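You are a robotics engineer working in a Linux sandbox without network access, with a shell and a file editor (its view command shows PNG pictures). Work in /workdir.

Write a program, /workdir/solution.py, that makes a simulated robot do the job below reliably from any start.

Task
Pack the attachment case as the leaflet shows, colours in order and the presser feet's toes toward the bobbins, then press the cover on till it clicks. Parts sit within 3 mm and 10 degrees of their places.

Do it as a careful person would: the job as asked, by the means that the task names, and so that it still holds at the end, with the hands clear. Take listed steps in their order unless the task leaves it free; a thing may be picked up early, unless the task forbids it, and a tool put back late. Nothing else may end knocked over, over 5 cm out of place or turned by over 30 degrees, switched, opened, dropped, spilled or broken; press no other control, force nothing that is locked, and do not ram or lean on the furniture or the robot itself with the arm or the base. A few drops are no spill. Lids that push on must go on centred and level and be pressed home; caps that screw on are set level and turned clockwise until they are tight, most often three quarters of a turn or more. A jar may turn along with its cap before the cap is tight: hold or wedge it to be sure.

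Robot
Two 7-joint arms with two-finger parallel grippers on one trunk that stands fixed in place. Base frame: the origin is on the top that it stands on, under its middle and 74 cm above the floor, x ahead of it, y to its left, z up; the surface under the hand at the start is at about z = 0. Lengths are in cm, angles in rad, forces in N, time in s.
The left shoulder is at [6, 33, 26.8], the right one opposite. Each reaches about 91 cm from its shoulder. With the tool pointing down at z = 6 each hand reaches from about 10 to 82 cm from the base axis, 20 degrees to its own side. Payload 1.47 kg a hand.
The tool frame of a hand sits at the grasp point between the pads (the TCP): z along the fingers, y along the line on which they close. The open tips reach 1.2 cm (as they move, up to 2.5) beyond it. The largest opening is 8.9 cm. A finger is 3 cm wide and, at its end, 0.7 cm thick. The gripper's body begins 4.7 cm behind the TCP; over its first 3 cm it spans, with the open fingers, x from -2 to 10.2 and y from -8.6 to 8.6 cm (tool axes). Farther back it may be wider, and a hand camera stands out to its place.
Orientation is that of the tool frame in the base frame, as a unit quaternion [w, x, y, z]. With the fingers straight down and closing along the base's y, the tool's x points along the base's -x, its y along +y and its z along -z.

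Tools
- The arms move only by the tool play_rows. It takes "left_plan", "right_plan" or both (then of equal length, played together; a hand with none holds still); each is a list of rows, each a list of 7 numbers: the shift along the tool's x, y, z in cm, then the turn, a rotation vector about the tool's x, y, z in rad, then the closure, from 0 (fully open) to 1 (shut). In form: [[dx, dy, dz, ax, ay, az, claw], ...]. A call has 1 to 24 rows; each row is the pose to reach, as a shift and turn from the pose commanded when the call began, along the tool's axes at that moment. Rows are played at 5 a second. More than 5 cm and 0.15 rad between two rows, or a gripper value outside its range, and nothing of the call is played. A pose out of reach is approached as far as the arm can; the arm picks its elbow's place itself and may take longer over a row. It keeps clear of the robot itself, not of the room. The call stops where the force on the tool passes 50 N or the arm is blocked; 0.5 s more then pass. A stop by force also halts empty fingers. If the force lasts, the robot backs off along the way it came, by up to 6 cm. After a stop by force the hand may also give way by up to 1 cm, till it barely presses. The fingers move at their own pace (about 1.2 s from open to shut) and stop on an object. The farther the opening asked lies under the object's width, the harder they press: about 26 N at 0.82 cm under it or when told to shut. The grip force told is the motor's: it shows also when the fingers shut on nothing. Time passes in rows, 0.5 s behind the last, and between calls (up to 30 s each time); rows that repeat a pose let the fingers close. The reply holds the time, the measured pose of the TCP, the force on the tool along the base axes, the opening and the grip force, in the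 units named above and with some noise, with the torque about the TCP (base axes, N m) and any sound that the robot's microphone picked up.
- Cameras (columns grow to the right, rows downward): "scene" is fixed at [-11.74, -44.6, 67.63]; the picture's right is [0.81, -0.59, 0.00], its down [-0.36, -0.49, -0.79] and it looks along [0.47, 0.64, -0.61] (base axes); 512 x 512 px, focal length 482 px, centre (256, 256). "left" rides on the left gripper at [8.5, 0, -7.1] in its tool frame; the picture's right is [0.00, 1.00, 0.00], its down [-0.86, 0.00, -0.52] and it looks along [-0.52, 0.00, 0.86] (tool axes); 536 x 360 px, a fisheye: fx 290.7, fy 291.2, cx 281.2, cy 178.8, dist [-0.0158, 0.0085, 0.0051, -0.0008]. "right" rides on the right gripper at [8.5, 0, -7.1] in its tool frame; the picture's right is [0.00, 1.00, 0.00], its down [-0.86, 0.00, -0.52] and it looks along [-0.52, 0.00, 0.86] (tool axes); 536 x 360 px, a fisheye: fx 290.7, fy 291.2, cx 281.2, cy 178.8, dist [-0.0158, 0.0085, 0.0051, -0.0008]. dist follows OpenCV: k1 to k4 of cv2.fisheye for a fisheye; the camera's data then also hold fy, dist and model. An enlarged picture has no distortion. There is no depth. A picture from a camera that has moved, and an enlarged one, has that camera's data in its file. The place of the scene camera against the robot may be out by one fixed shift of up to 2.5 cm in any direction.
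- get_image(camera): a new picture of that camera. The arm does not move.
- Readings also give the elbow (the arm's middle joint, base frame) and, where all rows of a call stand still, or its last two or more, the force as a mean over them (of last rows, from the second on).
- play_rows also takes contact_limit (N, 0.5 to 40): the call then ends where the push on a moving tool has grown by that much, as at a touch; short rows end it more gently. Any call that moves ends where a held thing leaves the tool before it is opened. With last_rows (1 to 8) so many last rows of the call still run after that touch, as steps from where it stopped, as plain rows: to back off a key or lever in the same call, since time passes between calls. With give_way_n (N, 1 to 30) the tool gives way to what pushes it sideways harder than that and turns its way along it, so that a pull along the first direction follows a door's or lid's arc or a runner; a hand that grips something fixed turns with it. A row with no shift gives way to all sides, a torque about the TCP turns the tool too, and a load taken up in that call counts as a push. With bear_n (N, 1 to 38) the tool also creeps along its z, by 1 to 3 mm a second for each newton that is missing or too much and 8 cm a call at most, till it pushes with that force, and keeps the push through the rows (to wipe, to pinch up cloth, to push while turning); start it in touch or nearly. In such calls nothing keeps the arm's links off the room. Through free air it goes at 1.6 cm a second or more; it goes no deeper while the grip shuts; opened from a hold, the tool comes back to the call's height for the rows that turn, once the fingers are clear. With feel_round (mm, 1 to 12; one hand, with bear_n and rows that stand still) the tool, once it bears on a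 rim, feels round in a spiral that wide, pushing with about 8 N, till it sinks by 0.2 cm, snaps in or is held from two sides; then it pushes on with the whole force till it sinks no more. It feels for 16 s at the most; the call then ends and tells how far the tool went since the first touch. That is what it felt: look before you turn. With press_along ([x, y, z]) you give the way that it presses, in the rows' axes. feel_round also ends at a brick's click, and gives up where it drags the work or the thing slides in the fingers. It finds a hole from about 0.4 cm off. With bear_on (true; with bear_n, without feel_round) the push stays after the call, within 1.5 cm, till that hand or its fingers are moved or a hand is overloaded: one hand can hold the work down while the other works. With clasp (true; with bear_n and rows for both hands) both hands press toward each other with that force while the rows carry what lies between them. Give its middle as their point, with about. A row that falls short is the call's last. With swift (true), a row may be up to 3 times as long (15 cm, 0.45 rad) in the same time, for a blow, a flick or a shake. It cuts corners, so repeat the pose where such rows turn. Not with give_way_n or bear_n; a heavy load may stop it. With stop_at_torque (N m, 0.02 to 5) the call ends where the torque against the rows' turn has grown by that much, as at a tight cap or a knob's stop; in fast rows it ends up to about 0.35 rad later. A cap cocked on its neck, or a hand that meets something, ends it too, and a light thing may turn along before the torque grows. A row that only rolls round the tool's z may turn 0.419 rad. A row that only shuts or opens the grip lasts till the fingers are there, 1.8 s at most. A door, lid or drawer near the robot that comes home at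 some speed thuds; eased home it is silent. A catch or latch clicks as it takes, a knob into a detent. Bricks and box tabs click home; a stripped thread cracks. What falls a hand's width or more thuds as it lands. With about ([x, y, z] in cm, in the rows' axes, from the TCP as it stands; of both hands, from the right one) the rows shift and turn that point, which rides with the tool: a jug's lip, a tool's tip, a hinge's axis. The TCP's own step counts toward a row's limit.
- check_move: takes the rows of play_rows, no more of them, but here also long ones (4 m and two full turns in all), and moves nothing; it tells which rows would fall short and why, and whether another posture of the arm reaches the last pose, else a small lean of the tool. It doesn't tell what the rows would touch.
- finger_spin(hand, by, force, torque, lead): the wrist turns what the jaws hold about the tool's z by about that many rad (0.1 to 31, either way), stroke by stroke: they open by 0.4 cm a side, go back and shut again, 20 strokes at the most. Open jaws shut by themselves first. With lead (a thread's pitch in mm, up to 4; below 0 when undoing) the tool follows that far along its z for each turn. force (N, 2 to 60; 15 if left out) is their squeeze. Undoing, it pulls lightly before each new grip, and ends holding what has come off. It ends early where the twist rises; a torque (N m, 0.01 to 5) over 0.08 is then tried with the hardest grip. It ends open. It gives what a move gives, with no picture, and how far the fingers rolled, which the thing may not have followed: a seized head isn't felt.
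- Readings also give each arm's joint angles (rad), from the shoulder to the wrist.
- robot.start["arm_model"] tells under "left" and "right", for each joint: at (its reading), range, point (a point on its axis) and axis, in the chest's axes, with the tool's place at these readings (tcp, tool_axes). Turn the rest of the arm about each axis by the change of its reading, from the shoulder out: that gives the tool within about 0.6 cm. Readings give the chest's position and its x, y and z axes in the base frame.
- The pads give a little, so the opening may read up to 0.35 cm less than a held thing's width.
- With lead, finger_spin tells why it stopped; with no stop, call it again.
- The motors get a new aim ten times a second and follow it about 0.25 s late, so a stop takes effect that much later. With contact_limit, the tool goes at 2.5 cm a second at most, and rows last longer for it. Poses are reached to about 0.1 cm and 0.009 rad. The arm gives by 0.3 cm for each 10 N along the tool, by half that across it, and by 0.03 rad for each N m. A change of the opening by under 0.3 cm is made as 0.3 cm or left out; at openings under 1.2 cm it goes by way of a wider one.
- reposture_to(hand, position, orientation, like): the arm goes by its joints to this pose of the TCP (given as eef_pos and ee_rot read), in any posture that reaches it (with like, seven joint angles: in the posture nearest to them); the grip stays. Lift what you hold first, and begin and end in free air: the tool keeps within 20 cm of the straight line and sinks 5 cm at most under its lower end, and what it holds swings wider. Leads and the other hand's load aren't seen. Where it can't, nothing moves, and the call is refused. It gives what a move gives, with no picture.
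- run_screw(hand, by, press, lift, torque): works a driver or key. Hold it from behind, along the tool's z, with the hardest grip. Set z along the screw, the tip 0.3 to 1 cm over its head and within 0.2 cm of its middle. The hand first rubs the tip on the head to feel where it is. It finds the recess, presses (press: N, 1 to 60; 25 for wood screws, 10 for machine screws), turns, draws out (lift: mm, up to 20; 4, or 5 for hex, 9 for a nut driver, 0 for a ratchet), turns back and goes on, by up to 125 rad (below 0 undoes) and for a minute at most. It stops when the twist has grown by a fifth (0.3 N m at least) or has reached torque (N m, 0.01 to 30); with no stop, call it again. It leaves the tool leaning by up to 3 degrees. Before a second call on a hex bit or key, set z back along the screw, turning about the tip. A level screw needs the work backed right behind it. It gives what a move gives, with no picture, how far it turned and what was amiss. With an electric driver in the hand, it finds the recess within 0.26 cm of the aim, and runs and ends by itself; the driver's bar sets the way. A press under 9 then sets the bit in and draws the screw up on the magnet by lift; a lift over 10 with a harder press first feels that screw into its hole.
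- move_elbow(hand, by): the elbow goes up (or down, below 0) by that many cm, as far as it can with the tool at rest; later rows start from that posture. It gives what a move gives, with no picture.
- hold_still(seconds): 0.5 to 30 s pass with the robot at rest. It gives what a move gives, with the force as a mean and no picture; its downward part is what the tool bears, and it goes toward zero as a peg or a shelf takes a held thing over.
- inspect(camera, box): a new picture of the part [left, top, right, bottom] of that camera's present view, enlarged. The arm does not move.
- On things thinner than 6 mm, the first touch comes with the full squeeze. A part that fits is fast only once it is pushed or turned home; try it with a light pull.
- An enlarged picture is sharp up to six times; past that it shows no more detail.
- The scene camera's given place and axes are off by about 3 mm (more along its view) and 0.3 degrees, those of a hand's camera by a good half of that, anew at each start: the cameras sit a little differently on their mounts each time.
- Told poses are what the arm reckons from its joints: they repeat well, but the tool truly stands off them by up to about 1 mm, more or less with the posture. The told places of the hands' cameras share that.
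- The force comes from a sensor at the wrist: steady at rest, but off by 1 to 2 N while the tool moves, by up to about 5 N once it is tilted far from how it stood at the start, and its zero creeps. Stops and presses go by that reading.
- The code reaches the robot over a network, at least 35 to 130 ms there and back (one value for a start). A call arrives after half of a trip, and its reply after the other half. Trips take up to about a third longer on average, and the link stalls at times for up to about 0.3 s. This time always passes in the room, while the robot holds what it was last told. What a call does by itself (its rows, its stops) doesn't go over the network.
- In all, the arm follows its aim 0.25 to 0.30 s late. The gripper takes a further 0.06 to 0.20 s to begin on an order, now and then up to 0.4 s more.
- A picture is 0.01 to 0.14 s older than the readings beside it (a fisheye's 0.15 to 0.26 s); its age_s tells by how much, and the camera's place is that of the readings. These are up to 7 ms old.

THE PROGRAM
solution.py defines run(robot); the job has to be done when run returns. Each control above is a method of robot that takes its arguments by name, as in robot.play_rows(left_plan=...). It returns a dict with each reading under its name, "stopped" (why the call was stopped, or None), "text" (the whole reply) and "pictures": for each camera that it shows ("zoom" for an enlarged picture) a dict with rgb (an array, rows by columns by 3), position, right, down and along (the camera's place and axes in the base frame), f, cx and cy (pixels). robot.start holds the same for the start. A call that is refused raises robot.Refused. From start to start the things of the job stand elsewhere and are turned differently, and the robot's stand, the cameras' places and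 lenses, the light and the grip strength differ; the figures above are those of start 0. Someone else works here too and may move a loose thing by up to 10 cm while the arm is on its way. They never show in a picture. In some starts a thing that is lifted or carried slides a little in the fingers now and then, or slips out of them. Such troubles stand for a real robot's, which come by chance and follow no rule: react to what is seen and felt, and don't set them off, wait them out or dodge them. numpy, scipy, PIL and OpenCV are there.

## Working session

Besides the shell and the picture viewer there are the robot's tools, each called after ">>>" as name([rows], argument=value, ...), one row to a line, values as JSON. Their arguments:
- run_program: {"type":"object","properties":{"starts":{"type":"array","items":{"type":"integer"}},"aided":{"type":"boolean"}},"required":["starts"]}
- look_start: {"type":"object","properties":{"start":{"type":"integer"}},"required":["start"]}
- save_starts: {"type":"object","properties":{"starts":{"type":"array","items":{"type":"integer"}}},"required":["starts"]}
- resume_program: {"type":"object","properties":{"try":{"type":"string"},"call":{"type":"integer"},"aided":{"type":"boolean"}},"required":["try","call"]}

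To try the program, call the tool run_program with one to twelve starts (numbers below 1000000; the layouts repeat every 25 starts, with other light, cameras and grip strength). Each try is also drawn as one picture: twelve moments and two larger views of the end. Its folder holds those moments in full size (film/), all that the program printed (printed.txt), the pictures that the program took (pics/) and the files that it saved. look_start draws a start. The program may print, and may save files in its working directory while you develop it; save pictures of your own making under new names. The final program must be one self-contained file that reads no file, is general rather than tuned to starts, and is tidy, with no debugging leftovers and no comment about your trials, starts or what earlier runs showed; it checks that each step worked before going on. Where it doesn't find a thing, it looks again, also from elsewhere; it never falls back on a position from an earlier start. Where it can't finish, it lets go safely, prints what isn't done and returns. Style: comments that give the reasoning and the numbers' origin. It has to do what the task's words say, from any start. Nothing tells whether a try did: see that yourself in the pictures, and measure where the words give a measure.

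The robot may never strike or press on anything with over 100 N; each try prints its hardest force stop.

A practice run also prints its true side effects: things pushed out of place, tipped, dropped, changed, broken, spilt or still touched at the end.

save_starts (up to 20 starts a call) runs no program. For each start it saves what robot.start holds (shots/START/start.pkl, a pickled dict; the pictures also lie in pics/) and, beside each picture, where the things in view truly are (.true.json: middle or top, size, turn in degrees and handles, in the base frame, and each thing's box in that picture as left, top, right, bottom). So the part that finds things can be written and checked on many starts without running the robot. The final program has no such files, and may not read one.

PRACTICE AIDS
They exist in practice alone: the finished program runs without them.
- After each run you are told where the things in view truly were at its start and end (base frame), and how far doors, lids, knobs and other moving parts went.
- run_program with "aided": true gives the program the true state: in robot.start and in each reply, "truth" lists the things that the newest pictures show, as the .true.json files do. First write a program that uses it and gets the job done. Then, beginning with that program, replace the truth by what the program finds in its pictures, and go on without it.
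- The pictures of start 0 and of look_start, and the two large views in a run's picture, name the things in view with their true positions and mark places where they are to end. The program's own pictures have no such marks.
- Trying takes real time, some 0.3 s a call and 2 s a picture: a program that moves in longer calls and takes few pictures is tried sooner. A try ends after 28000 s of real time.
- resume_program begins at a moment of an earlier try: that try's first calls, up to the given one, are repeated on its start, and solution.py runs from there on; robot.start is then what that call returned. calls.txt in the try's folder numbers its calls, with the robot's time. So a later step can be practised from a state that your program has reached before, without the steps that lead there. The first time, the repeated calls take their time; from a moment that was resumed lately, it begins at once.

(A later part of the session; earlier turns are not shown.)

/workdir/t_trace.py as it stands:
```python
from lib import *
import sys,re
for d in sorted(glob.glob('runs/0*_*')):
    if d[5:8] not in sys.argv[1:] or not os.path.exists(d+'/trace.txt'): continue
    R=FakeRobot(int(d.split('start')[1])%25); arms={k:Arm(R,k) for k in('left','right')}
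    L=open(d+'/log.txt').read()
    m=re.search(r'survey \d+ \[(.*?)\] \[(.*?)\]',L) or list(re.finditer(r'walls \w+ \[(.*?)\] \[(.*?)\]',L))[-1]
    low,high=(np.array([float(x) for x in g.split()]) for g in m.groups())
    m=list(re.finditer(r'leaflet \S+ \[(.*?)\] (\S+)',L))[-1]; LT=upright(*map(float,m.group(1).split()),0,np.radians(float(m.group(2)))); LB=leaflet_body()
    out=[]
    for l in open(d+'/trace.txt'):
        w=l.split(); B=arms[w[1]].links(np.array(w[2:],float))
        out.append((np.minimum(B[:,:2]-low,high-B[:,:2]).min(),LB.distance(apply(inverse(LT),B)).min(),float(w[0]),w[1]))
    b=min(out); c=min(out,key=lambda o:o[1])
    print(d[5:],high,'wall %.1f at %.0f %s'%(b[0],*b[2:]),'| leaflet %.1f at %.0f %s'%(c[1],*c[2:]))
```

>>> run_program(starts=[321,421,403,423,446,448,428,414])

```text
start 321: the program ran to its end; ended at 573 s after 394 calls; force stops 0; side effects: none; picture: runs/033_start321/film.png
truly, at the start (base frame, cm): plastic bobbin middle [21.9, -19.1, 0.5], turned 105.0 degrees; plastic bobbin middle [44.2, -30.4, 0.5], turned 74.0 degrees; plastic bobbin middle [64.3, -44.0, 0.5], turned 113.0 degrees; plastic bobbin middle [15.5, -28.7, 0.5], turned -155.0 degrees; bobbin case middle [38.6, -64.5, 0.7], turned -13.0 degrees; bobbin case middle [20.8, -49.8, 0.7], turned 99.0 degrees; zip foot middle [47.9, -25.8, 1.2], turned -123.0 degrees; gliding foot middle [24.5, -9.3, 1.2], turned 138.0 degrees; hemming foot middle [28.6, -35.0, 1.2], turned 123.0 degrees; needle pack middle [40.4, -57.6, 0.8], turned 64.0 degrees; needle pack middle [32.9, -41.3, 0.8], turned -10.0 degrees; oil bottle middle [50.5, -31.7, 2.1], turned -31.0 degrees; seam guide middle [38.3, -33.5, 0.8], turned 127.0 degrees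; clear cover middle [19.9, 7.2, 3.5], turned 11.0 degrees; case leaflet middle [57.3, -0.3, 13.3], turned -84.0 degrees; attachment case middle [36.0, -16.5, 1.3], turned -90.0 degrees
truly, at the end (base frame, cm): plastic bobbin middle [31.5, -9.1, 2.1], turned 105.0 degrees; plastic bobbin middle [31.5, -12.7, 2.1], turned 158.0 degrees; plastic bobbin middle [31.5, -16.2, 2.1], turned 113.0 degrees; plastic bobbin middle [31.4, -19.8, 2.1], turned -158.0 degrees; bobbin case middle [31.6, -23.9, 1.9], turned 90.0 degrees; bobbin case middle [35.7, -24.0, 1.9], turned 90.0 degrees; zip foot middle [35.8, -8.9, 2.4], turned -90.0 degrees; gliding foot middle [35.8, -12.5, 2.4], turned -90.0 degrees; hemming foot middle [35.8, -16.0, 2.4], turned -90.0 degrees; needle pack middle [40.4, -10.2, 2.0], turned 90.0 degrees; needle pack middle [40.4, -16.3, 2.0], turned 90.0 degrees; oil bottle middle [40.0, -23.6, 3.3], turned -32.0 degrees; seam guide middle [35.8, -19.9, 2.0], turned 90.0 degrees; clear cover middle [36.0, -16.5, 4.5], turned -90.0 degrees; case leaflet middle [57.3, -0.3, 13.3], turned -84.0 degrees; felt washer middle [5.5, -83.2, 1.9], turned -90.0 degrees
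All parts are packed, and the cover has clicked home.

start 421: the program ran to its end; ended at 574 s after 385 calls; force stops 0; side effects: none; picture: runs/033_start421/film.png
truly, at the start (base frame, cm): plastic bobbin middle [21.9, -19.1, 0.5], turned 105.0 degrees; plastic bobbin middle [44.2, -30.4, 0.5], turned 74.0 degrees; plastic bobbin middle [64.3, -44.0, 0.5], turned 113.0 degrees; plastic bobbin middle [15.5, -28.7, 0.5], turned -155.0 degrees; bobbin case middle [38.6, -64.5, 0.7], turned -13.0 degrees; bobbin case middle [20.8, -49.8, 0.7], turned 99.0 degrees; zip foot middle [47.9, -25.8, 1.2], turned -123.0 degrees; gliding foot middle [24.5, -9.3, 1.2], turned 138.0 degrees; hemming foot middle [28.6, -35.0, 1.2], turned 123.0 degrees; needle pack middle [40.4, -57.6, 0.8], turned 64.0 degrees; needle pack middle [32.9, -41.3, 0.8], turned -10.0 degrees; oil bottle middle [50.5, -31.7, 2.1], turned -31.0 degrees; seam guide middle [38.3, -33.5, 0.8], turned 127.0 degrees; clear cover middle [19.9, 7.2, 3.5], turned 11.0 degrees; case leaflet middle [57.3, -0.3, 13.3], turned -84.0 degrees; attachment case middle [36.0, -16.5, 1.3], turned -90.0 degrees
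truly, at the end (base frame, cm): plastic bobbin middle [31.5, -9.1, 2.1], turned 104.0 degrees; plastic bobbin middle [31.5, -12.6, 2.1], turned 75.0 degrees; plastic bobbin middle [31.5, -16.2, 2.1], turned 113.0 degrees; plastic bobbin middle [31.5, -19.8, 2.1], turned -157.0 degrees; bobbin case middle [31.7, -23.9, 1.9], turned 90.0 degrees; bobbin case middle [35.7, -24.0, 1.9], turned -90.0 degrees; zip foot middle [35.8, -8.9, 2.4], turned -90.0 degrees; gliding foot middle [35.8, -12.4, 2.4], turned -90.0 degrees; hemming foot middle [35.7, -16.0, 2.4], turned -90.0 degrees; needle pack middle [40.4, -10.1, 2.0], turned 90.0 degrees; needle pack middle [40.4, -16.3, 2.0], turned 90.0 degrees; oil bottle middle [40.1, -23.5, 3.3], turned -32.0 degrees; seam guide middle [35.8, -19.9, 2.0], turned 90.0 degrees; clear cover middle [36.0, -16.5, 4.5], turned -90.0 degrees; case leaflet middle [57.3, -0.3, 13.3], turned -84.0 degrees; felt washer middle [5.5, -83.2, 1.9], turned -90.0 degrees
All parts are packed, and the cover has clicked home.

start 403: the program ran to its end; ended at 1753 s after 991 calls; force stops 0; side effects: none; picture: runs/033_start403/film.png
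truly, at the start (base frame, cm): plastic bobbin middle [9.2, -19.4, 0.5], turned 35.0 degrees; plastic bobbin middle [36.8, -36.1, 0.5], turned 25.0 degrees; plastic bobbin middle [40.6, -55.4, 0.5], turned -89.0 degrees; plastic bobbin middle [54.4, -36.9, 0.5], turned -165.0 degrees; bobbin case middle [19.3, -41.0, 0.7], turned 99.0 degrees; bobbin case middle [40.0, -44.4, 0.7], turned 173.0 degrees; zip foot middle [31.5, -38.8, 1.2], turned -19.0 degrees; gliding foot middle [22.7, -34.6, 1.2], turned -65.0 degrees; hemming foot middle [49.5, -34.7, 1.2], turned -122.0 degrees; needle pack middle [33.6, -29.1, 0.8], turned 101.0 degrees; needle pack middle [18.7, -2.3, 0.8], turned -136.0 degrees; oil bottle middle [14.6, -21.0, 2.1], turned -59.0 degrees; seam guide middle [25.5, -50.9, 0.8], turned -115.0 degrees; clear cover middle [20.0, 14.5, 3.5], turned 23.0 degrees; case leaflet middle [52.8, -6.6, 13.3], turned -83.0 degrees; attachment case middle [31.0, -11.5, 1.3], turned -90.0 degrees
truly, at the end (base frame, cm): plastic bobbin middle [26.5, -4.0, 2.1], turned 37.0 degrees; plastic bobbin middle [26.5, -7.6, 2.1], turned 114.0 degrees; plastic bobbin middle [26.5, -11.2, 2.1], turned 1.0 degrees; plastic bobbin middle [26.5, -14.8, 2.1], turned -74.0 degrees; bobbin case middle [26.7, -18.8, 1.9], turned -90.0 degrees; bobbin case middle [30.7, -18.9, 1.9], turned 91.0 degrees; zip foot middle [30.8, -3.8, 2.4], turned -90.0 degrees; gliding foot middle [30.8, -7.5, 2.4], turned -90.0 degrees; hemming foot middle [30.8, -11.0, 2.4], turned -90.0 degrees; needle pack middle [35.4, -5.1, 2.0], turned -90.0 degrees; needle pack middle [35.4, -11.2, 2.0], turned -90.0 degrees; oil bottle middle [14.6, -21.0, 2.1], turned -59.0 degrees; seam guide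 middle [30.8, -14.9, 2.0], turned -90.0 degrees; clear cover middle [20.0, 14.5, 3.5], turned 23.0 degrees; winder leaflet middle [37.9, -95.0, 13.3], turned -90.0 degrees
oil bottle: the arm fell short of its goal
oil bottle: the arm fell short of its goal
oil bottle: the arm fell short of its goal
oil bottle: the arm fell short of its goal
oil bottle: the arm fell short of its goal
oil bottle: the arm fell short of its goal
oil bottle: the arm fell short of its goal
oil bottle: the arm fell short of its goal
oil bottle: the arm fell short of its goal
oil bottle: the arm fell short of its goal
oil bottle: the arm fell short of its goal
oil bottle: the arm fell short of its goal
oil bottle: the arm fell short of its goal
oil bottle: the arm fell short of its goal
oil bottle: the arm fell short of its goal
oil bottle: the arm fell short of its goal
oil bottle: the arm fell short of its goal
oil bottle: the arm fell short of its goal
oil bottle: the arm fell short of its goal
oil bottle: the arm fell short of its goal
oil bottle: the arm fell short of its goal
oil bottle: the arm fell short of its goal
oil bottle: the arm fell short of its goal
oil bottle: the arm fell short of its goal
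Not done: oil bottle, cover

start 423: the program ran to its end; ended at 695 s after 456 calls; force stops 0; side effects: none; picture: runs/033_start423/film.png
truly, at the start (base frame, cm): plastic bobbin middle [23.6, -57.3, 0.5], turned -33.0 degrees; plastic bobbin middle [62.9, -42.1, 0.5], turned 154.0 degrees; plastic bobbin middle [23.9, -52.8, 0.5], turned -74.0 degrees; plastic bobbin middle [35.4, -37.4, 0.5], turned -176.0 degrees; bobbin case middle [40.4, -45.7, 0.7], turned 140.0 degrees; bobbin case middle [64.0, -37.1, 0.7], turned 89.0 degrees; zip foot middle [41.7, -33.8, 1.2], turned 51.0 degrees; gliding foot middle [45.2, -46.0, 1.2], turned -142.0 degrees; hemming foot middle [33.5, -48.5, 1.2], turned 13.0 degrees; needle pack middle [57.5, -43.0, 0.8], turned -179.0 degrees; needle pack middle [21.3, -29.0, 0.8], turned 151.0 degrees; oil bottle middle [40.4, -2.2, 2.1], turned -32.0 degrees; seam guide middle [50.6, -35.7, 0.8], turned -133.0 degrees; clear cover middle [18.1, 9.8, 3.5], turned 15.0 degrees; case leaflet middle [60.2, -7.6, 13.3], turned -90.0 degrees; attachment case middle [36.0, -16.5, 1.3], turned -90.0 degrees
truly, at the end (base frame, cm): plastic bobbin middle [31.5, -9.0, 2.1], turned 56.0 degrees; plastic bobbin middle [31.5, -12.7, 2.1], turned -116.0 degrees; plastic bobbin middle [31.5, -16.2, 2.1], turned 21.0 degrees; plastic bobbin middle [31.5, -19.8, 2.1], turned -176.0 degrees; bobbin case middle [35.7, -23.9, 1.9], turned -90.0 degrees; bobbin case middle [31.7, -23.9, 1.9], turned 90.0 degrees; zip foot middle [35.8, -8.8, 2.4], turned -89.0 degrees; gliding foot middle [35.8, -12.4, 2.4], turned -90.0 degrees; hemming foot middle [35.8, -16.0, 2.4], turned -90.0 degrees; needle pack middle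 [40.4, -10.1, 2.0], turned -90.0 degrees; needle pack middle [40.4, -16.3, 2.0], turned -90.0 degrees; oil bottle middle [40.0, -23.5, 3.3], turned -122.0 degrees; seam guide middle [35.7, -19.9, 2.0], turned -90.0 degrees; clear cover middle [36.0, -16.5, 4.5], turned -90.0 degrees; felt washer middle [5.5, -83.2, 1.9], turned -90.0 degrees
bobbin case: it slipped out of the fingers
purple needle pack: it is not where it was
purple needle pack: it slipped out of the fingers
All parts are packed, and the cover has clicked home.

start 446: the program ran to its end; ended at 583 s after 392 calls; force stops 0; side effects: none; picture: runs/033_start446/film.png
truly, at the start (base frame, cm): plastic bobbin middle [21.9, -19.1, 0.5], turned 105.0 degrees; plastic bobbin middle [44.2, -30.4, 0.5], turned 74.0 degrees; plastic bobbin middle [64.3, -44.0, 0.5], turned 113.0 degrees; plastic bobbin middle [15.5, -28.7, 0.5], turned -155.0 degrees; bobbin case middle [38.6, -64.5, 0.7], turned -13.0 degrees; bobbin case middle [20.8, -49.8, 0.7], turned 99.0 degrees; zip foot middle [47.9, -25.8, 1.2], turned -123.0 degrees; gliding foot middle [24.5, -9.3, 1.2], turned 138.0 degrees; hemming foot middle [28.6, -35.0, 1.2], turned 123.0 degrees; needle pack middle [40.4, -57.6, 0.8], turned 64.0 degrees; needle pack middle [32.9, -41.3, 0.8], turned -10.0 degrees; oil bottle middle [50.5, -31.7, 2.1], turned -31.0 degrees; seam guide middle [38.3, -33.5, 0.8], turned 127.0 degrees; clear cover middle [19.9, 7.2, 3.5], turned 11.0 degrees; case leaflet middle [57.3, -0.3, 13.3], turned -84.0 degrees; attachment case middle [36.0, -16.5, 1.3], turned -90.0 degrees
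truly, at the end (base frame, cm): plastic bobbin middle [31.5, -9.2, 2.1], turned 105.0 degrees; plastic bobbin middle [31.4, -12.8, 2.1], turned 165.0 degrees; plastic bobbin middle [31.5, -16.4, 2.1], turned 113.0 degrees; plastic bobbin middle [31.5, -19.9, 2.1], turned -157.0 degrees; bobbin case middle [31.7, -24.1, 1.9], turned 90.0 degrees; bobbin case middle [35.7, -24.1, 1.9], turned -90.0 degrees; zip foot middle [35.7, -9.0, 2.4], turned -90.0 degrees; gliding foot middle [35.8, -12.6, 2.4], turned -90.0 degrees; hemming foot middle [35.7, -16.1, 2.4], turned -90.0 degrees; needle pack middle [40.3, -10.2, 2.0], turned 90.0 degrees; needle pack middle [40.4, -16.4, 2.0], turned 90.0 degrees; oil bottle middle [40.0, -23.7, 3.3], turned -31.0 degrees; seam guide middle [35.8, -20.0, 2.0], turned 90.0 degrees; clear cover middle [35.9, -16.6, 4.5], turned -90.0 degrees; case leaflet middle [57.3, -0.3, 13.3], turned -84.0 degrees; felt washer middle [5.5, -83.2, 1.9], turned -90.0 degrees
cover: it is not where it was
All parts are packed, and the cover has clicked home.

start 448: the program ran to its end; ended at 474 s after 321 calls; force stops 0; side effects: none; picture: runs/033_start448/film.png
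truly, at the start (base frame, cm): plastic bobbin middle [23.6, -57.3, 0.5], turned -33.0 degrees; plastic bobbin middle [62.9, -42.1, 0.5], turned 154.0 degrees; plastic bobbin middle [23.9, -52.8, 0.5], turned -74.0 degrees; plastic bobbin middle [35.4, -37.4, 0.5], turned -176.0 degrees; bobbin case middle [40.4, -45.7, 0.7], turned 140.0 degrees; bobbin case middle [64.0, -37.1, 0.7], turned 89.0 degrees; zip foot middle [41.7, -33.8, 1.2], turned 51.0 degrees; gliding foot middle [45.2, -46.0, 1.2], turned -142.0 degrees; hemming foot middle [33.5, -48.5, 1.2], turned 13.0 degrees; needle pack middle [57.5, -43.0, 0.8], turned -179.0 degrees; needle pack middle [21.3, -29.0, 0.8], turned 151.0 degrees; oil bottle middle [40.4, -2.2, 2.1], turned -32.0 degrees; seam guide middle [50.6, -35.7, 0.8], turned -133.0 degrees; clear cover middle [18.1, 9.8, 3.5], turned 15.0 degrees; case leaflet middle [60.2, -7.6, 13.3], turned -90.0 degrees; attachment case middle [36.0, -16.5, 1.3], turned -90.0 degrees
truly, at the end (base frame, cm): plastic bobbin middle [31.4, -9.1, 2.1], turned 56.0 degrees; plastic bobbin middle [31.4, -12.7, 2.1], turned -117.0 degrees; plastic bobbin middle [31.5, -16.2, 2.1], turned 17.0 degrees; plastic bobbin middle [31.5, -19.8, 2.1], turned -175.0 degrees; bobbin case middle [35.7, -24.0, 1.9], turned -90.0 degrees; bobbin case middle [31.6, -24.0, 1.9], turned 90.0 degrees; zip foot middle [35.8, -8.8, 2.4], turned -90.0 degrees; gliding foot middle [35.8, -12.5, 2.4], turned -90.0 degrees; hemming foot middle [35.7, -16.1, 2.4], turned -90.0 degrees; needle pack middle [40.4, -10.2, 2.0], turned -90.0 degrees; needle pack middle [40.4, -16.4, 2.0], turned 90.0 degrees; oil bottle middle [40.0, -23.6, 3.3], turned -32.0 degrees; seam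 guide middle [35.8, -20.0, 2.0], turned -90.0 degrees; clear cover middle [36.0, -16.6, 4.5], turned -90.0 degrees; felt washer middle [5.5, -83.2, 1.9], turned -90.0 degrees
All parts are packed, and the cover has clicked home.

start 428: the program ran to its end; ended at 1743 s after 877 calls; force stops 0; side effects: none; picture: runs/033_start428/film.png
truly, at the start (base frame, cm): plastic bobbin middle [9.2, -19.4, 0.5], turned 35.0 degrees; plastic bobbin middle [36.8, -36.1, 0.5], turned 25.0 degrees; plastic bobbin middle [40.6, -55.4, 0.5], turned -89.0 degrees; plastic bobbin middle [54.4, -36.9, 0.5], turned -165.0 degrees; bobbin case middle [19.3, -41.0, 0.7], turned 99.0 degrees; bobbin case middle [40.0, -44.4, 0.7], turned 173.0 degrees; zip foot middle [31.5, -38.8, 1.2], turned -19.0 degrees; gliding foot middle [22.7, -34.6, 1.2], turned -65.0 degrees; hemming foot middle [49.5, -34.7, 1.2], turned -122.0 degrees; needle pack middle [33.6, -29.1, 0.8], turned 101.0 degrees; needle pack middle [18.7, -2.3, 0.8], turned -136.0 degrees; oil bottle middle [14.6, -21.0, 2.1], turned -59.0 degrees; seam guide middle [25.5, -50.9, 0.8], turned -115.0 degrees; clear cover middle [20.0, 14.5, 3.5], turned 23.0 degrees; case leaflet middle [52.8, -6.6, 13.3], turned -83.0 degrees; attachment case middle [31.0, -11.5, 1.3], turned -90.0 degrees
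truly, at the end (base frame, cm): plastic bobbin middle [26.5, -4.0, 2.1], turned 34.0 degrees; plastic bobbin middle [26.5, -7.6, 2.1], turned 115.0 degrees; plastic bobbin middle [26.5, -11.2, 2.1], turned 1.0 degrees; plastic bobbin middle [26.5, -14.8, 2.1], turned -74.0 degrees; bobbin case middle [26.7, -18.9, 1.9], turned -90.0 degrees; bobbin case middle [30.7, -18.9, 1.9], turned 90.0 degrees; zip foot middle [30.9, -3.8, 2.4], turned -90.0 degrees; gliding foot middle [30.8, -7.5, 2.4], turned -90.0 degrees; hemming foot middle [30.8, -11.0, 2.4], turned -90.0 degrees; needle pack middle [35.5, -5.1, 2.0], turned 90.0 degrees; needle pack middle [35.4, -11.3, 2.0], turned -90.0 degrees; oil bottle middle [14.6, -21.0, 2.1], turned -59.0 degrees; seam guide middle [30.8, -14.9, 2.0], turned -90.0 degrees; clear cover middle [20.0, 14.5, 3.5], turned 23.0 degrees; winder leaflet middle [37.9, -95.0, 13.3], turned -90.0 degrees
oil bottle: the arm fell short of its goal
oil bottle: the arm fell short of its goal
oil bottle: the arm fell short of its goal
oil bottle: the arm fell short of its goal
oil bottle: the arm fell short of its goal
oil bottle: the arm fell short of its goal
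oil bottle: the arm fell short of its goal
oil bottle: the arm fell short of its goal
oil bottle: the arm fell short of its goal
oil bottle: the arm fell short of its goal
oil bottle: the arm fell short of its goal
oil bottle: the arm fell short of its goal
oil bottle: the arm fell short of its goal
oil bottle: the arm fell short of its goal
oil bottle: the arm fell short of its goal
oil bottle: the arm fell short of its goal
oil bottle: the arm fell short of its goal
oil bottle: the arm fell short of its goal
oil bottle: the arm fell short of its goal
oil bottle: the arm fell short of its goal
oil bottle: the arm fell short of its goal
oil bottle: the arm fell short of its goal
oil bottle: the arm fell short of its goal
oil bottle: the arm fell short of its goal
Not done: oil bottle, cover

start 414: the program ran to its end; ended at 829 s after 468 calls; force stops 0; side effects: none; picture: runs/033_start414/film.png
truly, at the start (base frame, cm): plastic bobbin middle [26.2, -3.0, 0.5], turned -59.0 degrees; plastic bobbin middle [37.0, -18.6, 0.5], turned 60.0 degrees; plastic bobbin middle [20.5, -4.9, 0.5], turned 140.0 degrees; plastic bobbin middle [30.5, -12.4, 0.5], turned 10.0 degrees; bobbin case middle [41.3, -9.5, 0.7], turned -73.0 degrees; bobbin case middle [56.5, -7.5, 0.7], turned 53.0 degrees; gliding foot middle [42.6, -0.6, 1.2], turned -142.0 degrees; hemming foot middle [49.0, -12.5, 1.2], turned 20.0 degrees; needle pack middle [52.6, 0.6, 0.8], turned 78.0 degrees; needle pack middle [35.6, -0.6, 0.8], turned -40.0 degrees; oil bottle middle [22.5, 1.8, 2.1], turned 34.0 degrees; seam guide middle [24.2, -13.6, 0.8], turned -3.0 degrees; clear cover middle [20.5, 50.8, 3.5], turned -50.0 degrees; case leaflet middle [51.5, 32.5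, 13.3], turned -86.0 degrees; attachment case middle [26.0, 23.5, 1.3], turned -90.0 degrees
truly, at the end (base frame, cm): plastic bobbin middle [21.5, 31.0, 2.1], turned -60.0 degrees; plastic bobbin middle [21.5, 27.4, 2.1], turned 89.0 degrees; plastic bobbin middle [21.5, 23.8, 2.1], turned 141.0 degrees; plastic bobbin middle [21.5, 20.2, 2.1], turned 10.0 degrees; bobbin case middle [25.7, 16.1, 1.9], turned -90.0 degrees; bobbin case middle [21.8, 16.1, 1.9], turned 90.0 degrees; zip foot middle [5.3, 23.2, 1.2], turned 69.0 degrees; gliding foot middle [25.8, 27.7, 2.4], turned -90.0 degrees; hemming foot middle [25.9, 24.0, 2.4], turned -90.0 degrees; needle pack middle [30.5, 29.9, 2.0], turned 90.0 degrees; needle pack middle [30.5, 23.7, 2.0], turned -90.0 degrees; oil bottle middle [30.0, 16.5, 3.3], turned 34.0 degrees; seam guide middle [25.8, 20.1, 2.0], turned 90.0 degrees; clear cover middle [20.5, 50.8, 3.5], turned -50.0 degrees; winder leaflet middle [32.9, -60.0, 13.3], turned -90.0 degrees; case leaflet middle [51.5, 32.5, 13.3], turned -86.0 degrees
yellow bobbin: the jaws did not close on it as they should
zip foot: no arm can take it where it lies
zip foot: no arm can take it where it lies
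zip foot: no arm can take it where it lies
zip foot: no arm can take it where it lies
zip foot: no arm can take it where it lies
Not done: zip foot, cover
```

```bash
cd /workdir && cat v/s41.txt | cut -c1-170; python t_trace.py 033; grep -v -E "speck|rollout" runs/033_start403/log.txt | awk '/== oil bottle/{f=1} f' | head -50 | cut -c1-230
```

```text
0 41  ok t 257 cpu 11 steps 17 max 3 drops 0 puts 0 failopt 0 parks 2 j3 0.8 top 7.2 mis 1 
1 41  ok t 374 cpu 19 steps 23 max 5 drops 1 puts 1 failopt 0 parks 5 j3 0.8 top 7.1 mis 3 
2 41  ok t 263 cpu 11 steps 19 max 3 drops 1 puts 0 failopt 0 parks 2 j3 0.5 top 7.1 mis 2 
3 41  ok t 477 cpu 39 steps 27 max 8 drops 2 puts 5 failopt 9 parks 6 j3 1.3 top 10.4 mis 2 
4 41  ok t 368 cpu 21 steps 24 max 5 drops 1 puts 3 failopt 0 parks 3 j3 0.7 top 7.1 mis 3 
5 41  ok t 569 cpu 48 steps 35 max 9 drops 3 puts 4 failopt 26 parks 3 j3 1.0 top 7.2 mis 6 
6 41  ok t 372 cpu 43 steps 22 max 5 drops 1 puts 3 failopt 24 parks 4 j3 0.8 top 7.1 mis 2 
7 41  ok t 445 cpu 45 steps 20 max 3 drops 0 puts 3 failopt 29 parks 5 j3 0.8 top 7.2 mis 1 
8 41  ok t 355 cpu 12 steps 19 max 3 drops 1 puts 0 failopt 0 parks 5 j3 0.9 top 7.2 mis 2 
9 41  ok t 597 cpu 42 steps 34 max 9 drops 2 puts 8 failopt 21 parks 8 j3 1.1 top 8.3 mis 3 
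10 41  ok t 391 cpu 42 steps 18 max 3 drops 1 puts 1 failopt 33 parks 4 j3 0.9 top 7.0 mis 1 
11 41  ok t 269 cpu 13 steps 19 max 3 drops 1 puts 0 failopt 0 parks 2 j3 0.8 top 7.0 mis 2 
12 41  ok t 326 cpu 13 steps 18 max 3 drops 1 puts 1 failopt 0 parks 4 j3 0.8 top 7.1 mis 1 
13 41  ok t 383 cpu 17 steps 23 max 6 drops 1 puts 1 failopt 0 parks 7 j3 1.0 top 7.1 mis 3 
14 41  ok t 514 cpu 30 steps 32 max 9 drops 2 puts 4 failopt 1 parks 7 j3 1.0 top 7.3 mis 5 
15 41  ok t 427 cpu 39 steps 22 max 3 drops 1 puts 1 failopt 24 parks 4 j3 1.0 top 7.2 mis 3 
16 41  ok t 333 cpu 12 steps 17 max 3 drops 1 puts 0 failopt 0 parks 5 j3 0.8 top 7.3 mis 1 
17 41  ok t 289 cpu 13 steps 20 max 4 drops 1 puts 1 failopt 0 parks 2 j3 1.0 top 7.0 mis 2 
18 41  ok t 288 cpu 12 steps 18 max 3 drops 1 puts 1 failopt 0 parks 2 j3 0.7 top 7.3 mis 1 
19 41  ok t 395 cpu 18 steps 21 max 4 drops 0 puts 2 failopt 0 parks 5 j3 1.1 top 8.0 mis 2 
20 41  ok t 340 cpu 11 steps 19 max 3 drops 1 puts 0 failopt 0 parks 4 j3 1.0 top 7.2 mis 2 
21 41  ok t 494 cpu 29 steps 33 max 7 drops 2 puts 5 failopt 0 parks 5 j3 1.1 top 7.1 mis 5 
22 41  ok t 330 cpu 12 steps 17 max 3 drops 1 puts 0 failopt 0 parks 6 j3 0.9 top 7.0 mis 1 
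23 41  ok t 444 cpu 35 steps 28 max 8 drops 3 puts 3 failopt 12 parks 4 j3 0.8 top 7.2 mis 3 
24 41  ok t 369 cpu 26 steps 22 max 5 drops 1 puts 1 failopt 2 parks 5 j3 0.8 top 7.3 mis 3 
033_start321 [73.5 48.5] wall 7.1 at 48 left | leaflet 9.1 at 265 right
033_start403 [69. 53.] wall 6.8 at 1143 left | leaflet 8.0 at 375 right
033_start414 [64.  54.5] wall 7.4 at 668 right | leaflet 7.8 at 737 left
033_start421 [73.5 48. ] wall 7.4 at 51 left | leaflet 9.0 at 275 right
033_start423 [73.5 48. ] wall 8.5 at 74 left | leaflet 8.1 at 304 right
033_start428 [68.5 53. ] wall 7.4 at 56 left | leaflet 7.3 at 378 right
033_start446 [73.5 48.5] wall 7.2 at 52 left | leaflet 9.0 at 276 right
033_start448 [73.5 48. ] wall 9.2 at 52 left | leaflet 8.1 at 276 right
 512.7 == oil bottle [ 14.74 -20.76   2.14]
 523.3 elbow right 0.29 0.00 [-0.429 -0.298 -0.476] [-0.949 -0.26  -0.042] [0.018 0.032 0.01 ]
 523.3 parked right [ 27.59 -66.6   36.02] -1.0
 523.3 option left oil bottle cost 5.1 w 2.60 1.4 lean 0.00 put 0.00 twists 1.93 1.58 goal [ 35.  -18.5   1.3] None
 523.3 option left oil bottle cost 6.7 w 2.60 1.4 lean 0.00 put 0.00 twists 1.93 -1.56 goal [ 35.  -18.5   1.3] None
 523.3 option left oil bottle cost 8.3 w 2.60 1.4 lean 0.00 put 0.00 twists 2.46 0.53 goal [ 35.  -18.5   1.3] None
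 523.3 option left oil bottle cost 8.7 w 2.60 1.4 lean 0.00 put 0.00 twists 0.89 0.53 goal [ 35.  -18.5   1.3] None
 523.3 option left oil bottle cost 10.6 w 2.60 1.4 lean 0.00 put 0.00 twists -2.26 0.53 goal [ 35.  -18.5   1.3] None
 523.3 option left oil bottle cost 10.9 w 2.60 1.4 lean 0.00 put 0.00 twists -2.26 -2.61 goal [ 35.  -18.5   1.3] None
 523.3 option left oil bottle cost 10.9 w 2.60 1.4 lean 0.00 put 0.00 twists 2.46 2.10 goal [ 35.  -18.5   1.3] None
 523.3 option left oil bottle cost 11.8 w 2.60 1.4 lean 0.00 put 0.00 twists 0.89 -2.61 goal [ 35.  -18.5   1.3] None
 523.3 no route left [ 15.2 -20.5   4. ] [36.9 29.5  3.9] [ 1.401  0.504 -0.     1.939  0.     0.699  1.924]
 523.3 option left oil bottle cost 1.4 w 2.60 1.4 lean 0.00 put -0.00 twists 1.92 1.99 goal [37.  29.  -0.1] None
 523.3 no route left [ 15.2 -20.5   4. ] [37.3 29.4  3.9] [ 1.401  0.504 -0.     1.939  0.     0.699  1.924]
 523.3 option left oil bottle cost 1.8 w 2.60 1.4 lean 0.00 put -0.00 twists 1.92 0.99 goal [37.  29.  -0.1] None
 523.3 option left oil bottle cost 1.9 w 2.60 1.4 lean 0.45 put 0.45 twists -0.69 -1.02 goal [37.  29.  -0.1] 31
 539.7 MISHAP oil bottle the arm fell short of its goal
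 539.7 REFUSED reposture [ 16.63 -17.51  11.89]
 540.7 elbow left 0.26 0.26 [0.569 0.208 0.747] [0.569 0.206 0.747] [0.021 0.021 0.014]
 540.7 REFUSED reposture [ 16.639 -17.501  11.896]
 541.7 elbow left 0.26 0.26 [0.569 0.206 0.747] [0.569 0.206 0.747] [0.015 0.008 0.01 ]
 541.7 no route left [ 16.7 -17.5  11.9] [ 17.5 -16.5  19.2] [ 0.569  0.206  0.747  2.316  0.396  0.384 -1.101]
 541.7 REFUSED reposture [ 16.645 -17.498  11.9  ]
 543.2 elbow left 0.26 0.26 [0.569 0.206 0.747] [0.569 0.206 0.747] [0.01  0.005 0.007]
 543.2 REFUSED reposture [ 16.65  -17.495  11.903]
 544.2 elbow left 0.26 0.26 [0.569 0.206 0.747] [0.569 0.206 0.747] [0.007 0.004 0.005]
 544.2 no route left [ 16.7 -17.5  11.9] [ 15.4 -15.7  19.2] [ 0.569  0.206  0.747  2.316  0.396  0.384 -1.101]
 544.2 REFUSED reposture [ 16.653 -17.494  11.905]
 545.9 elbow left 0.26 0.26 [0.569 0.206 0.747] [0.569 0.206 0.747] [0.005 0.003 0.003]
 545.9 no route left [ 16.7 -17.5  11.9] [ 12.5 -16.2  19.2] [ 0.569  0.206  0.747  2.316  0.396  0.384 -1.101]
 545.9 REFUSED reposture [ 16.655 -17.493  11.907]
 547.4 elbow left 0.26 0.26 [0.569 0.206 0.747] [0.569 0.206 0.747] [0.004 0.002 0.002]
 547.4 REFUSED reposture [ 16.656 -17.492  11.908]
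 548.4 elbow left 0.26 0.26 [0.569 0.206 0.747] [0.569 0.206 0.747] [0.002 0.001 0.002]
 548.4 check left hand would fall short: row 1, 2, 3, 4 (row 1: the arm would meet the other arm; short by 2.0 cm and 0.087 rad; no clear posture reaches the last pose from here; it does with the tool turned by [-0.244, 0.035, 0.0
 548.4 REFUSED reposture [ 16.658 -17.491  11.908]
 549.5 elbow left 0.26 0.26 [0.569 0.206 0.747] [0.569 0.206 0.747] [0.002 0.001 0.001]
 549.5 REFUSED reposture [ 16.658 -17.491  11.909]
 550.5 elbow left 0.26 0.26 [0.569 0.206 0.747] [0.569 0.206 0.747] [0.001 0.001 0.001]
 550.5 check left hand would fall short: row 1, 2, 3, 4, 5 (row 1: the arm would meet the other arm; short by 1.5 cm and 0.122 rad; no clear posture reaches the last pose from here; it does with the tool turned by [-0.157, -0.192,
 550.5 REFUSED reposture [ 16.659 -17.491  11.909]
 551.6 elbow left 0.26 0.26 [0.569 0.206 0.747] [0.569 0.206 0.747] [0.001 0.    0.001]
 551.6 REFUSED reposture [ 16.659 -17.49   11.909]
 552.7 elbow left 0.26 0.26 [0.569 0.206 0.747] [0.569 0.206 0.747] [0.001 0.    0.   ]
 560.1 parked left [45.15 41.12 35.87] 0.2
 566.1 elbow right 1.52 0.00 [-0.058 -1.065  0.267] [ 0.307 -1.026 -0.003] [-0.003 -0.011  0.001]
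 568.6 case fit 92 0.76 [ 30.896 -11.426   0.007] [ 0.     0.    -0.003]
 568.6 clutter 11 (array([  28. , -108.5,    0. ]), array([ 68., -74.,  27.]))
 568.6 == oil bottle [ 14.74 -20.76   2.14]
 571.0 elbow right 0.61 0.00 [ 0.913 -1.253  0.148] [ 1.087 -1.239  0.002] [-0.013  0.017 -0.012]
```

```bash
cd /workdir && grep -v -E "speck" runs/033_start414/log.txt | awk '/== zip foot/{f=1} f' | head -120 | cut -c1-200; echo; grep -v -E "speck|rollout" runs/032_start314/log.txt | awk '/== zip foot/{f=1} f' | head -12 | cut -c1-200
```

```text
 223.4 == zip foot [ 5.42 23.03  1.2 ]
 236.3 elbow right 1.43 0.00 [ 0.592 -1.07  -0.222] [ 0.185 -1.031  0.   ] [-0.023  0.002 -0.009]
 242.8 elbow right 0.44 0.00 [-0.335 -0.319 -0.552] [-0.962 -0.264 -0.035] [-0.012  0.009 -0.001]
 242.8 parked right [ 27.56 -66.66  36.02] -1.0
 247.3 elbow left 1.45 0.00 [-0.253 -0.75   0.389] [ 0.206 -0.686  0.024] [-0.016  0.017 -0.003]
 249.5 case fit 52 0.86 [26.156 23.394 -0.02 ] [-0.003  0.001  0.002]
 252.2 elbow left 1.21 0.00 [ 0.14  -0.473  0.634] [ 0.799 -0.379  0.003] [ 0.018 -0.045 -0.027]
 252.2 rollout failed ('room', array([ 0.7, 25.3, 34.9, 20.8, 48.8]), array([7., 7., 7., 7., 7.]))
 252.2 rollout failed ('room', array([ 3. , 25.3, 34.9, 20.3, 48.8]), array([7., 7., 7., 7., 7.]))
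 252.2 rollout failed ('room', array([-0.1, 25.3, 34.9, 20.8, 48.8]), array([7., 7., 7., 7., 7.]))
 252.2 rollout failed ('room', array([ 1.9, 25.3, 34.9, 20.8, 48.8]), array([7., 7., 7., 7., 7.]))
 252.2 rollout failed ('room', array([ 0.7, 25.3, 34.9, 20.8, 48.8]), array([7., 7., 7., 7., 7.]))
 252.2 rollout failed ('room', array([ 3.7, 25.3, 34.9, 17.8, 48.8]), array([7., 7., 7., 7., 7.]))
 252.2 rollout failed ('room', array([ 2.7, 25.3, 34.9, 17.4, 47.7]), array([7., 7., 7., 7., 7.]))
 252.2 rollout failed ('room', array([ 4.4, 25.3, 34.9, 14.8, 48.5]), array([7., 7., 7., 7., 7.]))
 252.2 rollout failed ('room', array([-0.2, 25.3, 34.9, 20.8, 48.8]), array([7., 7., 7., 7., 7.]))
 252.2 rollout failed ('room', array([ 3.6, 25.3, 34.9, 18.1, 47.8]), array([7., 7., 7., 7., 7.]))
 252.2 no route left [26.5 20.6 16.9] [29.8 26.2 12.4] [ 0.799 -0.379  0.003  2.588 -0.272  1.367  2.67 ]
 255.3 case fit 53 0.90 [25.984 23.385 -0.09 ] [-0.001 -0.002  0.   ]
 257.6 elbow left 0.28 0.01 [ 1.166 -0.344  0.412] [ 1.499 -0.314  0.061] [-0.013  0.006  0.006]
 257.6 rollout failed ('ik', 3, 12, array([ 1.46, -0.67, -0.06,  3.07, -0.79,  1.16,  2.38]))
 257.6 rollout failed ('room', array([ 2.6, 18.5, 31. , 21. , 49.7]), array([7., 7., 7., 7., 7.]))
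 257.6 rollout failed ('room', array([ 5.7, 18.5, 28.9, 21. , 45.6]), array([7., 7., 7., 7., 7.]))
 257.6 rollout failed ('ik', 4, 14, array([ 1.48, -0.72, -0.06,  3.06, -0.77,  1.22,  2.34]))
 257.6 rollout failed ('room', array([ 1.5, 18.5, 30.8, 21. , 49.7]), array([7., 7., 7., 7., 7.]))
 257.6 rollout failed ('ik', 3, 16, array([ 1.5 , -0.64, -0.02,  3.06, -0.76,  1.18,  2.42]))
 257.6 rollout failed ('ik', 7, 16, array([ 1.25, -0.71, -0.27,  3.06, -0.96,  1.06,  2.21]))
 257.6 rollout failed ('ik', 5, 16, array([ 1.38, -0.68, -0.14,  3.07, -0.86,  1.13,  2.33]))
 257.6 rollout failed ('room', array([ 1.2, 18.5, 25. , 21. , 41.6]), array([7., 7., 7., 7., 7.]))
 257.6 rollout failed ('ik', 4, 18, array([ 1.48, -0.71, -0.09,  3.08, -0.83,  1.1 ,  2.28]))
 257.6 no route left [20.2 18.9 10.8] [29.  22.  10.8] [ 1.499 -0.314  0.061  2.896 -0.695  1.283  2.667]
 257.6 rollout failed ('ik', 5, 19, array([ 1.59, -0.73, -0.  ,  3.09, -0.82,  1.12,  2.26]))
 257.6 rollout failed ('ik', 6, 20, array([ 1.6 , -0.76, -0.01,  3.08, -0.81,  1.15,  2.24]))
 257.6 rollout failed ('room', array([-7.7, 18.5, 27.4, 28.5, 46.2]), array([7., 7., 7., 7., 7.]))
 257.6 rollout failed ('ik', 6, 22, array([ 1.49, -0.86, -0.11,  3.09, -0.87,  1.17,  2.14]))
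 257.6 rollout failed ('room', array([ 3.3, 18.5, 28.3, 28.7, 47.5]), array([7., 7., 7., 7., 7.]))
 257.6 rollout failed ('ik', 3, 23, array([ 1.4 , -0.63, -0.07,  3.05, -0.79,  1.26,  2.47]))
 257.6 rollout failed ('room', array([-7.7, 18.5, 27.1, 28.5, 46.3]), array([7., 7., 7., 7., 7.]))
 257.6 rollout failed ('ik', 7, 23, array([ 1.49, -0.86, -0.11,  3.09, -0.87,  1.18,  2.14]))
 257.6 rollout failed ('room', array([ 3.3, 18.5, 28.3, 28.7, 47.5]), array([7., 7., 7., 7., 7.]))
 257.6 rollout failed ('ik', 4, 24, array([ 1.41, -0.68, -0.07,  3.04, -0.77,  1.31,  2.44]))
 257.6 no route left [20.2 18.9 10.8] [26.2 15.  17. ] [ 1.499 -0.314  0.061  2.896 -0.695  1.283  2.667]
 257.6 rollout failed ('ik', 13, 26, array([ 0.97, -0.34, -0.42,  2.76, -2.73, -0.  ,  2.51]))
 257.6 rollout failed ('ik', 15, 27, array([ 1.28, -0.34, -0.77,  2.7 , -2.83, -0.06,  2.42]))
 257.6 rollout failed ('ik', 12, 29, array([ 1.24, -0.03, -0.56,  2.47, -2.58,  0.03,  2.57]))
 257.6 rollout failed ('ik', 13, 30, array([ 1.27, -0.03, -0.6 ,  2.47, -2.55,  0.03,  2.53]))
 257.6 rollout failed ('room', array([ 0.5, 18.5, 21.3, 19.8, 36.5]), array([7., 7., 7., 7., 7.]))
 257.6 rollout failed ('room', array([ 0.5, 18.5, 21.2, 19.8, 36.5]), array([7., 7., 7., 7., 7.]))
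 257.6 rollout failed ('room', array([ 5.3, 18.5, 17. , 18.9, 27.6]), array([7., 7., 7., 7., 7.]))
 257.6 rollout failed ('room', array([ 6.2, 18.5, 22.1, 14.7, 38.1]), array([7., 7., 7., 7., 7.]))
 257.6 rollout failed ('ik', 4, 41, array([ 1.5 , -0.56,  0.01,  3.06, -0.94,  1.12,  2.43]))
 257.6 rollout failed ('room', array([ 5.3, 18.5, 17. , 18.9, 27.6]), array([7., 7., 7., 7., 7.]))
 257.6 no route left [20.2 18.9 10.8] [27.6 24.2 14.1] [ 1.499 -0.314  0.061  2.896 -0.695  1.283  2.667]
 257.6 mount 2 [-0.077 -0.148 -0.029  0.001 -0.     0.001 26.042 23.539 -0.001 -1.571] [0.026 0.039 0.172 0.609 0.398 0.362]
 257.6 rollout failed ('ik', 6, 26, array([ 1.66, -0.77,  0.02,  3.08, -0.7 ,  1.16,  2.26]))
 257.6 rollout failed ('ik', 7, 26, array([ 1.71, -0.92, -0.03,  3.1 , -0.68,  1.21,  2.1 ]))
 257.6 no route left [20.2 18.9 10.8] [ 3.3 20.2  7.1] [ 1.499 -0.314  0.061  2.896 -0.695  1.283  2.667]
 257.6 option left zip foot cost 5.4 w 1.00 1.4 lean 0.50 put -0.50 twists -0.19 -1.99 goal [ 34.  -16.5   0. ] None
 257.6 rollout failed ('ik', 6, 26, array([ 1.66, -0.77,  0.02,  3.08, -0.7 ,  1.16,  2.26]))
 257.6 rollout failed ('ik', 7, 26, array([ 1.71, -0.92, -0.03,  3.1 , -0.68,  1.21,  2.1 ]))
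 257.6 no route left [20.2 18.9 10.8] [ 3.3 20.2  7.1] [ 1.499 -0.314  0.061  2.896 -0.695  1.283  2.667]
 257.6 option left zip foot cost 5.6 w 1.00 1.4 lean 0.50 put -0.50 twists -0.19 1.97 goal [ 34.  -16.5   0. ] None
 257.6 MISHAP zip foot no arm can take it where it lies
 257.6 == zip foot False
 257.6 no route right [ 27.6 -66.7  36. ] [-1.6 15.2 16.8] [-0.962 -0.264 -0.035  1.937 -0.007  1.466  0.005]
 257.6 rollout failed ('ik', 41, 42, array([-0.3 , -0.26,  1.52,  2.22,  0.56,  0.92,  1.71]))
 257.6 rollout failed ('room', array([-5.2, 18.5, 31. , 24.7, 49.7]), array([7., 7., 7., 7., 7.]))
 257.6 rollout failed ('room', array([-0.1, 18.5, 30.8, 23.2, 49.5]), array([7., 7., 7., 7., 7.]))
 257.6 rollout failed ('room', array([-5.2, 18.5, 30.8, 24.7, 49.7]), array([7., 7., 7., 7., 7.]))
 257.6 rollout failed ('room', array([-0.1, 18.5, 30.5, 23.2, 49.5]), array([7., 7., 7., 7., 7.]))
 257.6 rollout failed ('ik', 3, 21, array([ 1.47, -0.82, -0.07,  3.09, -0.76,  1.27,  2.29]))
 257.6 rollout failed ('room', array([ 4.3, 18.5, 29.5, 20.3, 47.5]), array([7., 7., 7., 7., 7.]))
 257.6 rollout failed ('ik', 4, 22, array([ 1.48, -0.86, -0.07,  3.07, -0.75,  1.32,  2.26]))
 257.6 rollout failed ('room', array([ 0.7, 18.5, 29.6, 22.4, 47.4]), array([7., 7., 7., 7., 7.]))
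 257.6 rollout failed ('room', array([-2.9, 18.5, 29.7, 23.3, 47.4]), array([7., 7., 7., 7., 7.]))
 257.6 rollout failed ('room', array([-6.7, 18.5, 31. , 20.6, 49.7]), array([7., 7., 7., 7., 7.]))
 257.6 no route left [20.2 18.9 10.8] [45.2 40.9 36. ] [ 1.499 -0.314  0.061  2.896 -0.695  1.283  2.667]
 257.6 rollout failed ('room', array([-3.1, 18.5, 31. , 24.9, 49.7]), array([7., 7., 7., 7., 7.]))
 257.6 rollout failed ('room', array([-3.1, 18.5, 30.8, 24.9, 49.7]), array([7., 7., 7., 7., 7.]))
 257.6 rollout failed ('room', array([ 0.3, 18.5, 30.5, 24.4, 49.5]), array([7., 7., 7., 7., 7.]))
 257.6 rollout failed ('room', array([ 0.3, 18.5, 30.2, 24.4, 49.5]), array([7., 7., 7., 7., 7.]))
 257.6 rollout failed ('room', array([ 5.3, 18.5, 27.9, 23.2, 46.7]), array([7., 7., 7., 7., 7.]))
 257.6 rollout failed ('ik', 3, 21, array([ 1.48, -0.75, -0.06,  3.06, -0.77,  1.24,  2.33]))
 257.6 rollout failed ('room', array([ 5.3, 18.5, 27.9, 23.2, 46.7]), array([7., 7., 7., 7., 7.]))
 257.6 rollout failed ('room', array([ 0.6, 18.5, 28.2, 25.2, 45.8]), array([7., 7., 7., 7., 7.]))
 257.6 rollout failed ('room', array([ 2.5, 18.5, 24.8, 24.9, 41.6]), array([7., 7., 7., 7., 7.]))
 257.6 rollout failed ('ik', 4, 22, array([ 1.49, -0.79, -0.06,  3.05, -0.75,  1.29,  2.3 ]))
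 257.6 no route left [20.2 18.9 10.8] [45.8 29.  36. ] [ 1.499 -0.314  0.061  2.896 -0.695  1.283  2.667]
 257.6 rollout failed ('room', array([-2.6, 18.5, 31. , 26.1, 49.7]), array([7., 7., 7., 7., 7.]))
 257.6 rollout failed ('room', array([-2.6, 18.5, 30.8, 26.1, 49.7]), array([7., 7., 7., 7., 7.]))
 257.6 rollout failed ('room', array([-5.8, 18.5, 31. , 26.1, 49.7]), array([7., 7., 7., 7., 7.]))
 257.6 rollout failed ('room', array([ 1. , 18.5, 30.3, 26. , 49.7]), array([7., 7., 7., 7., 7.]))
 257.6 rollout failed ('room', array([-5.9, 18.5, 30.8, 26.1, 49.7]), array([7., 7., 7., 7., 7.]))
 257.6 rollout failed ('room', array([ 1. , 18.5, 30.1, 26. , 49.7]), array([7., 7., 7., 7., 7.]))
 257.6 rollout failed ('room', array([ 6.2, 18.5, 26.8, 25.9, 44.5]), array([7., 7., 7., 7., 7.]))
 257.6 rollout failed ('room', array([ 6.2, 18.5, 26.8, 25.9, 44.5]), array([7., 7., 7., 7., 7.]))
 257.6 rollout failed ('ik', 3, 21, array([ 1.49, -0.71, -0.04,  3.05, -0.77,  1.23,  2.35]))
 257.6 rollout failed ('room', array([ 1.5, 18.5, 26.6, 26.4, 44.4]), array([7., 7., 7., 7., 7.]))
 257.6 no route left [20.2 18.9 10.8] [44.2 21.2 36. ] [ 1.499 -0.314  0.061  2.896 -0.695  1.283  2.667]
 257.6 rollout failed ('room', array([ 1.6, 18.5, 30.5, 23. , 49.6]), array([7., 7., 7., 7., 7.]))
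 257.6 rollout failed ('room', array([ 0.1, 18.5, 31. , 22.1, 49.6]), array([7., 7., 7., 7., 7.]))
 257.6 rollout failed ('room', array([ 5.4, 18.5, 28.8, 23.7, 46.6]), array([7., 7., 7., 7., 7.]))
 257.6 rollout failed ('room', array([ 1.5, 18.5, 30.3, 23. , 49.6]), array([7., 7., 7., 7., 7.]))
 257.6 rollout failed ('room', array([ 0.1, 18.5, 30.6, 22.1, 49.6]), array([7., 7., 7., 7., 7.]))
 257.6 rollout failed ('room', array([ 5.4, 18.5, 28.8, 23.7, 46.6]), array([7., 7., 7., 7., 7.]))
 257.6 rollout failed ('room', array([-0.3, 18.5, 31. , 20.6, 49.6]), array([7., 7., 7., 7., 7.]))
 274.8 elbow left 0.62 0.00 [ 1.381  0.283 -1.061] [ 0.571  0.159 -0.079] [ 0.018 -0.009 -0.018]
 274.8 parked left [51.68  8.04 35.98] -0.5
 274.8 rollout failed ('ik', 41, 42, array([-0.3 , -0.26,  1.52,  2.22,  0.56,  0.92,  1.71]))
 282.2 elbow right 1.32 0.00 [-0.808 -0.468  0.656] [-0.038 -0.365  0.014] [ 0.006  0.009 -0.005]
 288.6 case fit 55 0.81 [25.973 23.533 -0.003] [0.    0.    0.001]
 288.6 clutter 6 (array([ 20. , -77.5,   0. ]), array([ 44. , -38.5,  27. ]))
 288.6 no route right [12.6 15.3 16.9] [ 2.3 19.9 11.4] [0.632 0.072 0.754 2.194 0.161 0.785 2.093]
 288.6 no route right [12.6 15.3 16.9] [ 4.  19.  11.4] [0.632 0.072 0.754 2.194 0.161 0.785 2.093]
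 298.6 elbow right 0.31 0.00 [0.897 0.258 0.654] [1.522 0.209 0.024] [ 0.    -0.01  -0.025]
 307.0 study zip foot 2 0.66 at [ 5.269 23.257  1.2  ] lean 0.01 lowest -0.01
 307.0 == zip foot [ 5.27 23.26  1.2 ]
 307.0 no route right [10.8 19.8 10.2] [ 27.6 -66.7  36. ] [ 0.963  0.806  0.122  1.607 -2.161 -0.979  0.929]
 307.0 check right hand would fall short: row 11 (row 11: joint 5, 6, 7 at its end (1 is at the shoulder); short by 7.9 cm and 0.244 rad; another posture of the arm reaches the last pose)
 307.0 rollout failed ('ik', 11, 38, array([ 1.33,  0.13, -0.3 ,  2.08, -2.85, -0.7 ,  2.4 ]))

 179.7 == zip foot [ 5.28 23.28  1.2 ]
 185.4 elbow right 0.23 0.00 [0.963 0.429 0.358] [1.279 0.407 0.005] [0.017 0.032 0.018]
 194.2 elbow right 1.44 0.00 [ 0.696 -1.049 -0.229] [ 0.288 -1.009 -0.002] [-0.001  0.004 -0.015]
 198.5 elbow right 1.26 0.00 [-0.246 -0.733 -0.349] [-0.731 -0.675 -0.016] [ 0.013 -0.018 -0.032]
 200.5 parked right [ 27.54 -66.71  36.  ] -1.0
 205.4 elbow left 1.29 0.01 [ 0.323 -0.71  -0.389] [-0.127 -0.649 -0.031] [-0.025 -0.009 -0.033]
 208.8 case fit 49 0.88 [26.033 23.365 -0.028] [-0.004  0.003  0.   ]
 211.7 case fit 50 0.87 [26.122 23.503 -0.012] [-0.     0.003 -0.   ]
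 213.1 elbow left 0.77 0.00 [ 0.199 -0.862  0.271] [ 0.429 -0.848  0.01 ] [ 0.016  0.024 -0.006]
 215.7 case fit 51 0.87 [26.013 23.558  0.01 ] [-0.     0.002 -0.   ]
 217.1 elbow left 0.34 0.00 [ 0.12  -0.456  0.339] [ 0.429 -0.44   0.012] [-0.008 -0.011 -0.008]
 219.8 case fit 52 0.88 [25.944 23.554 -0.017] [-0.001 -0.001 -0.001]
```

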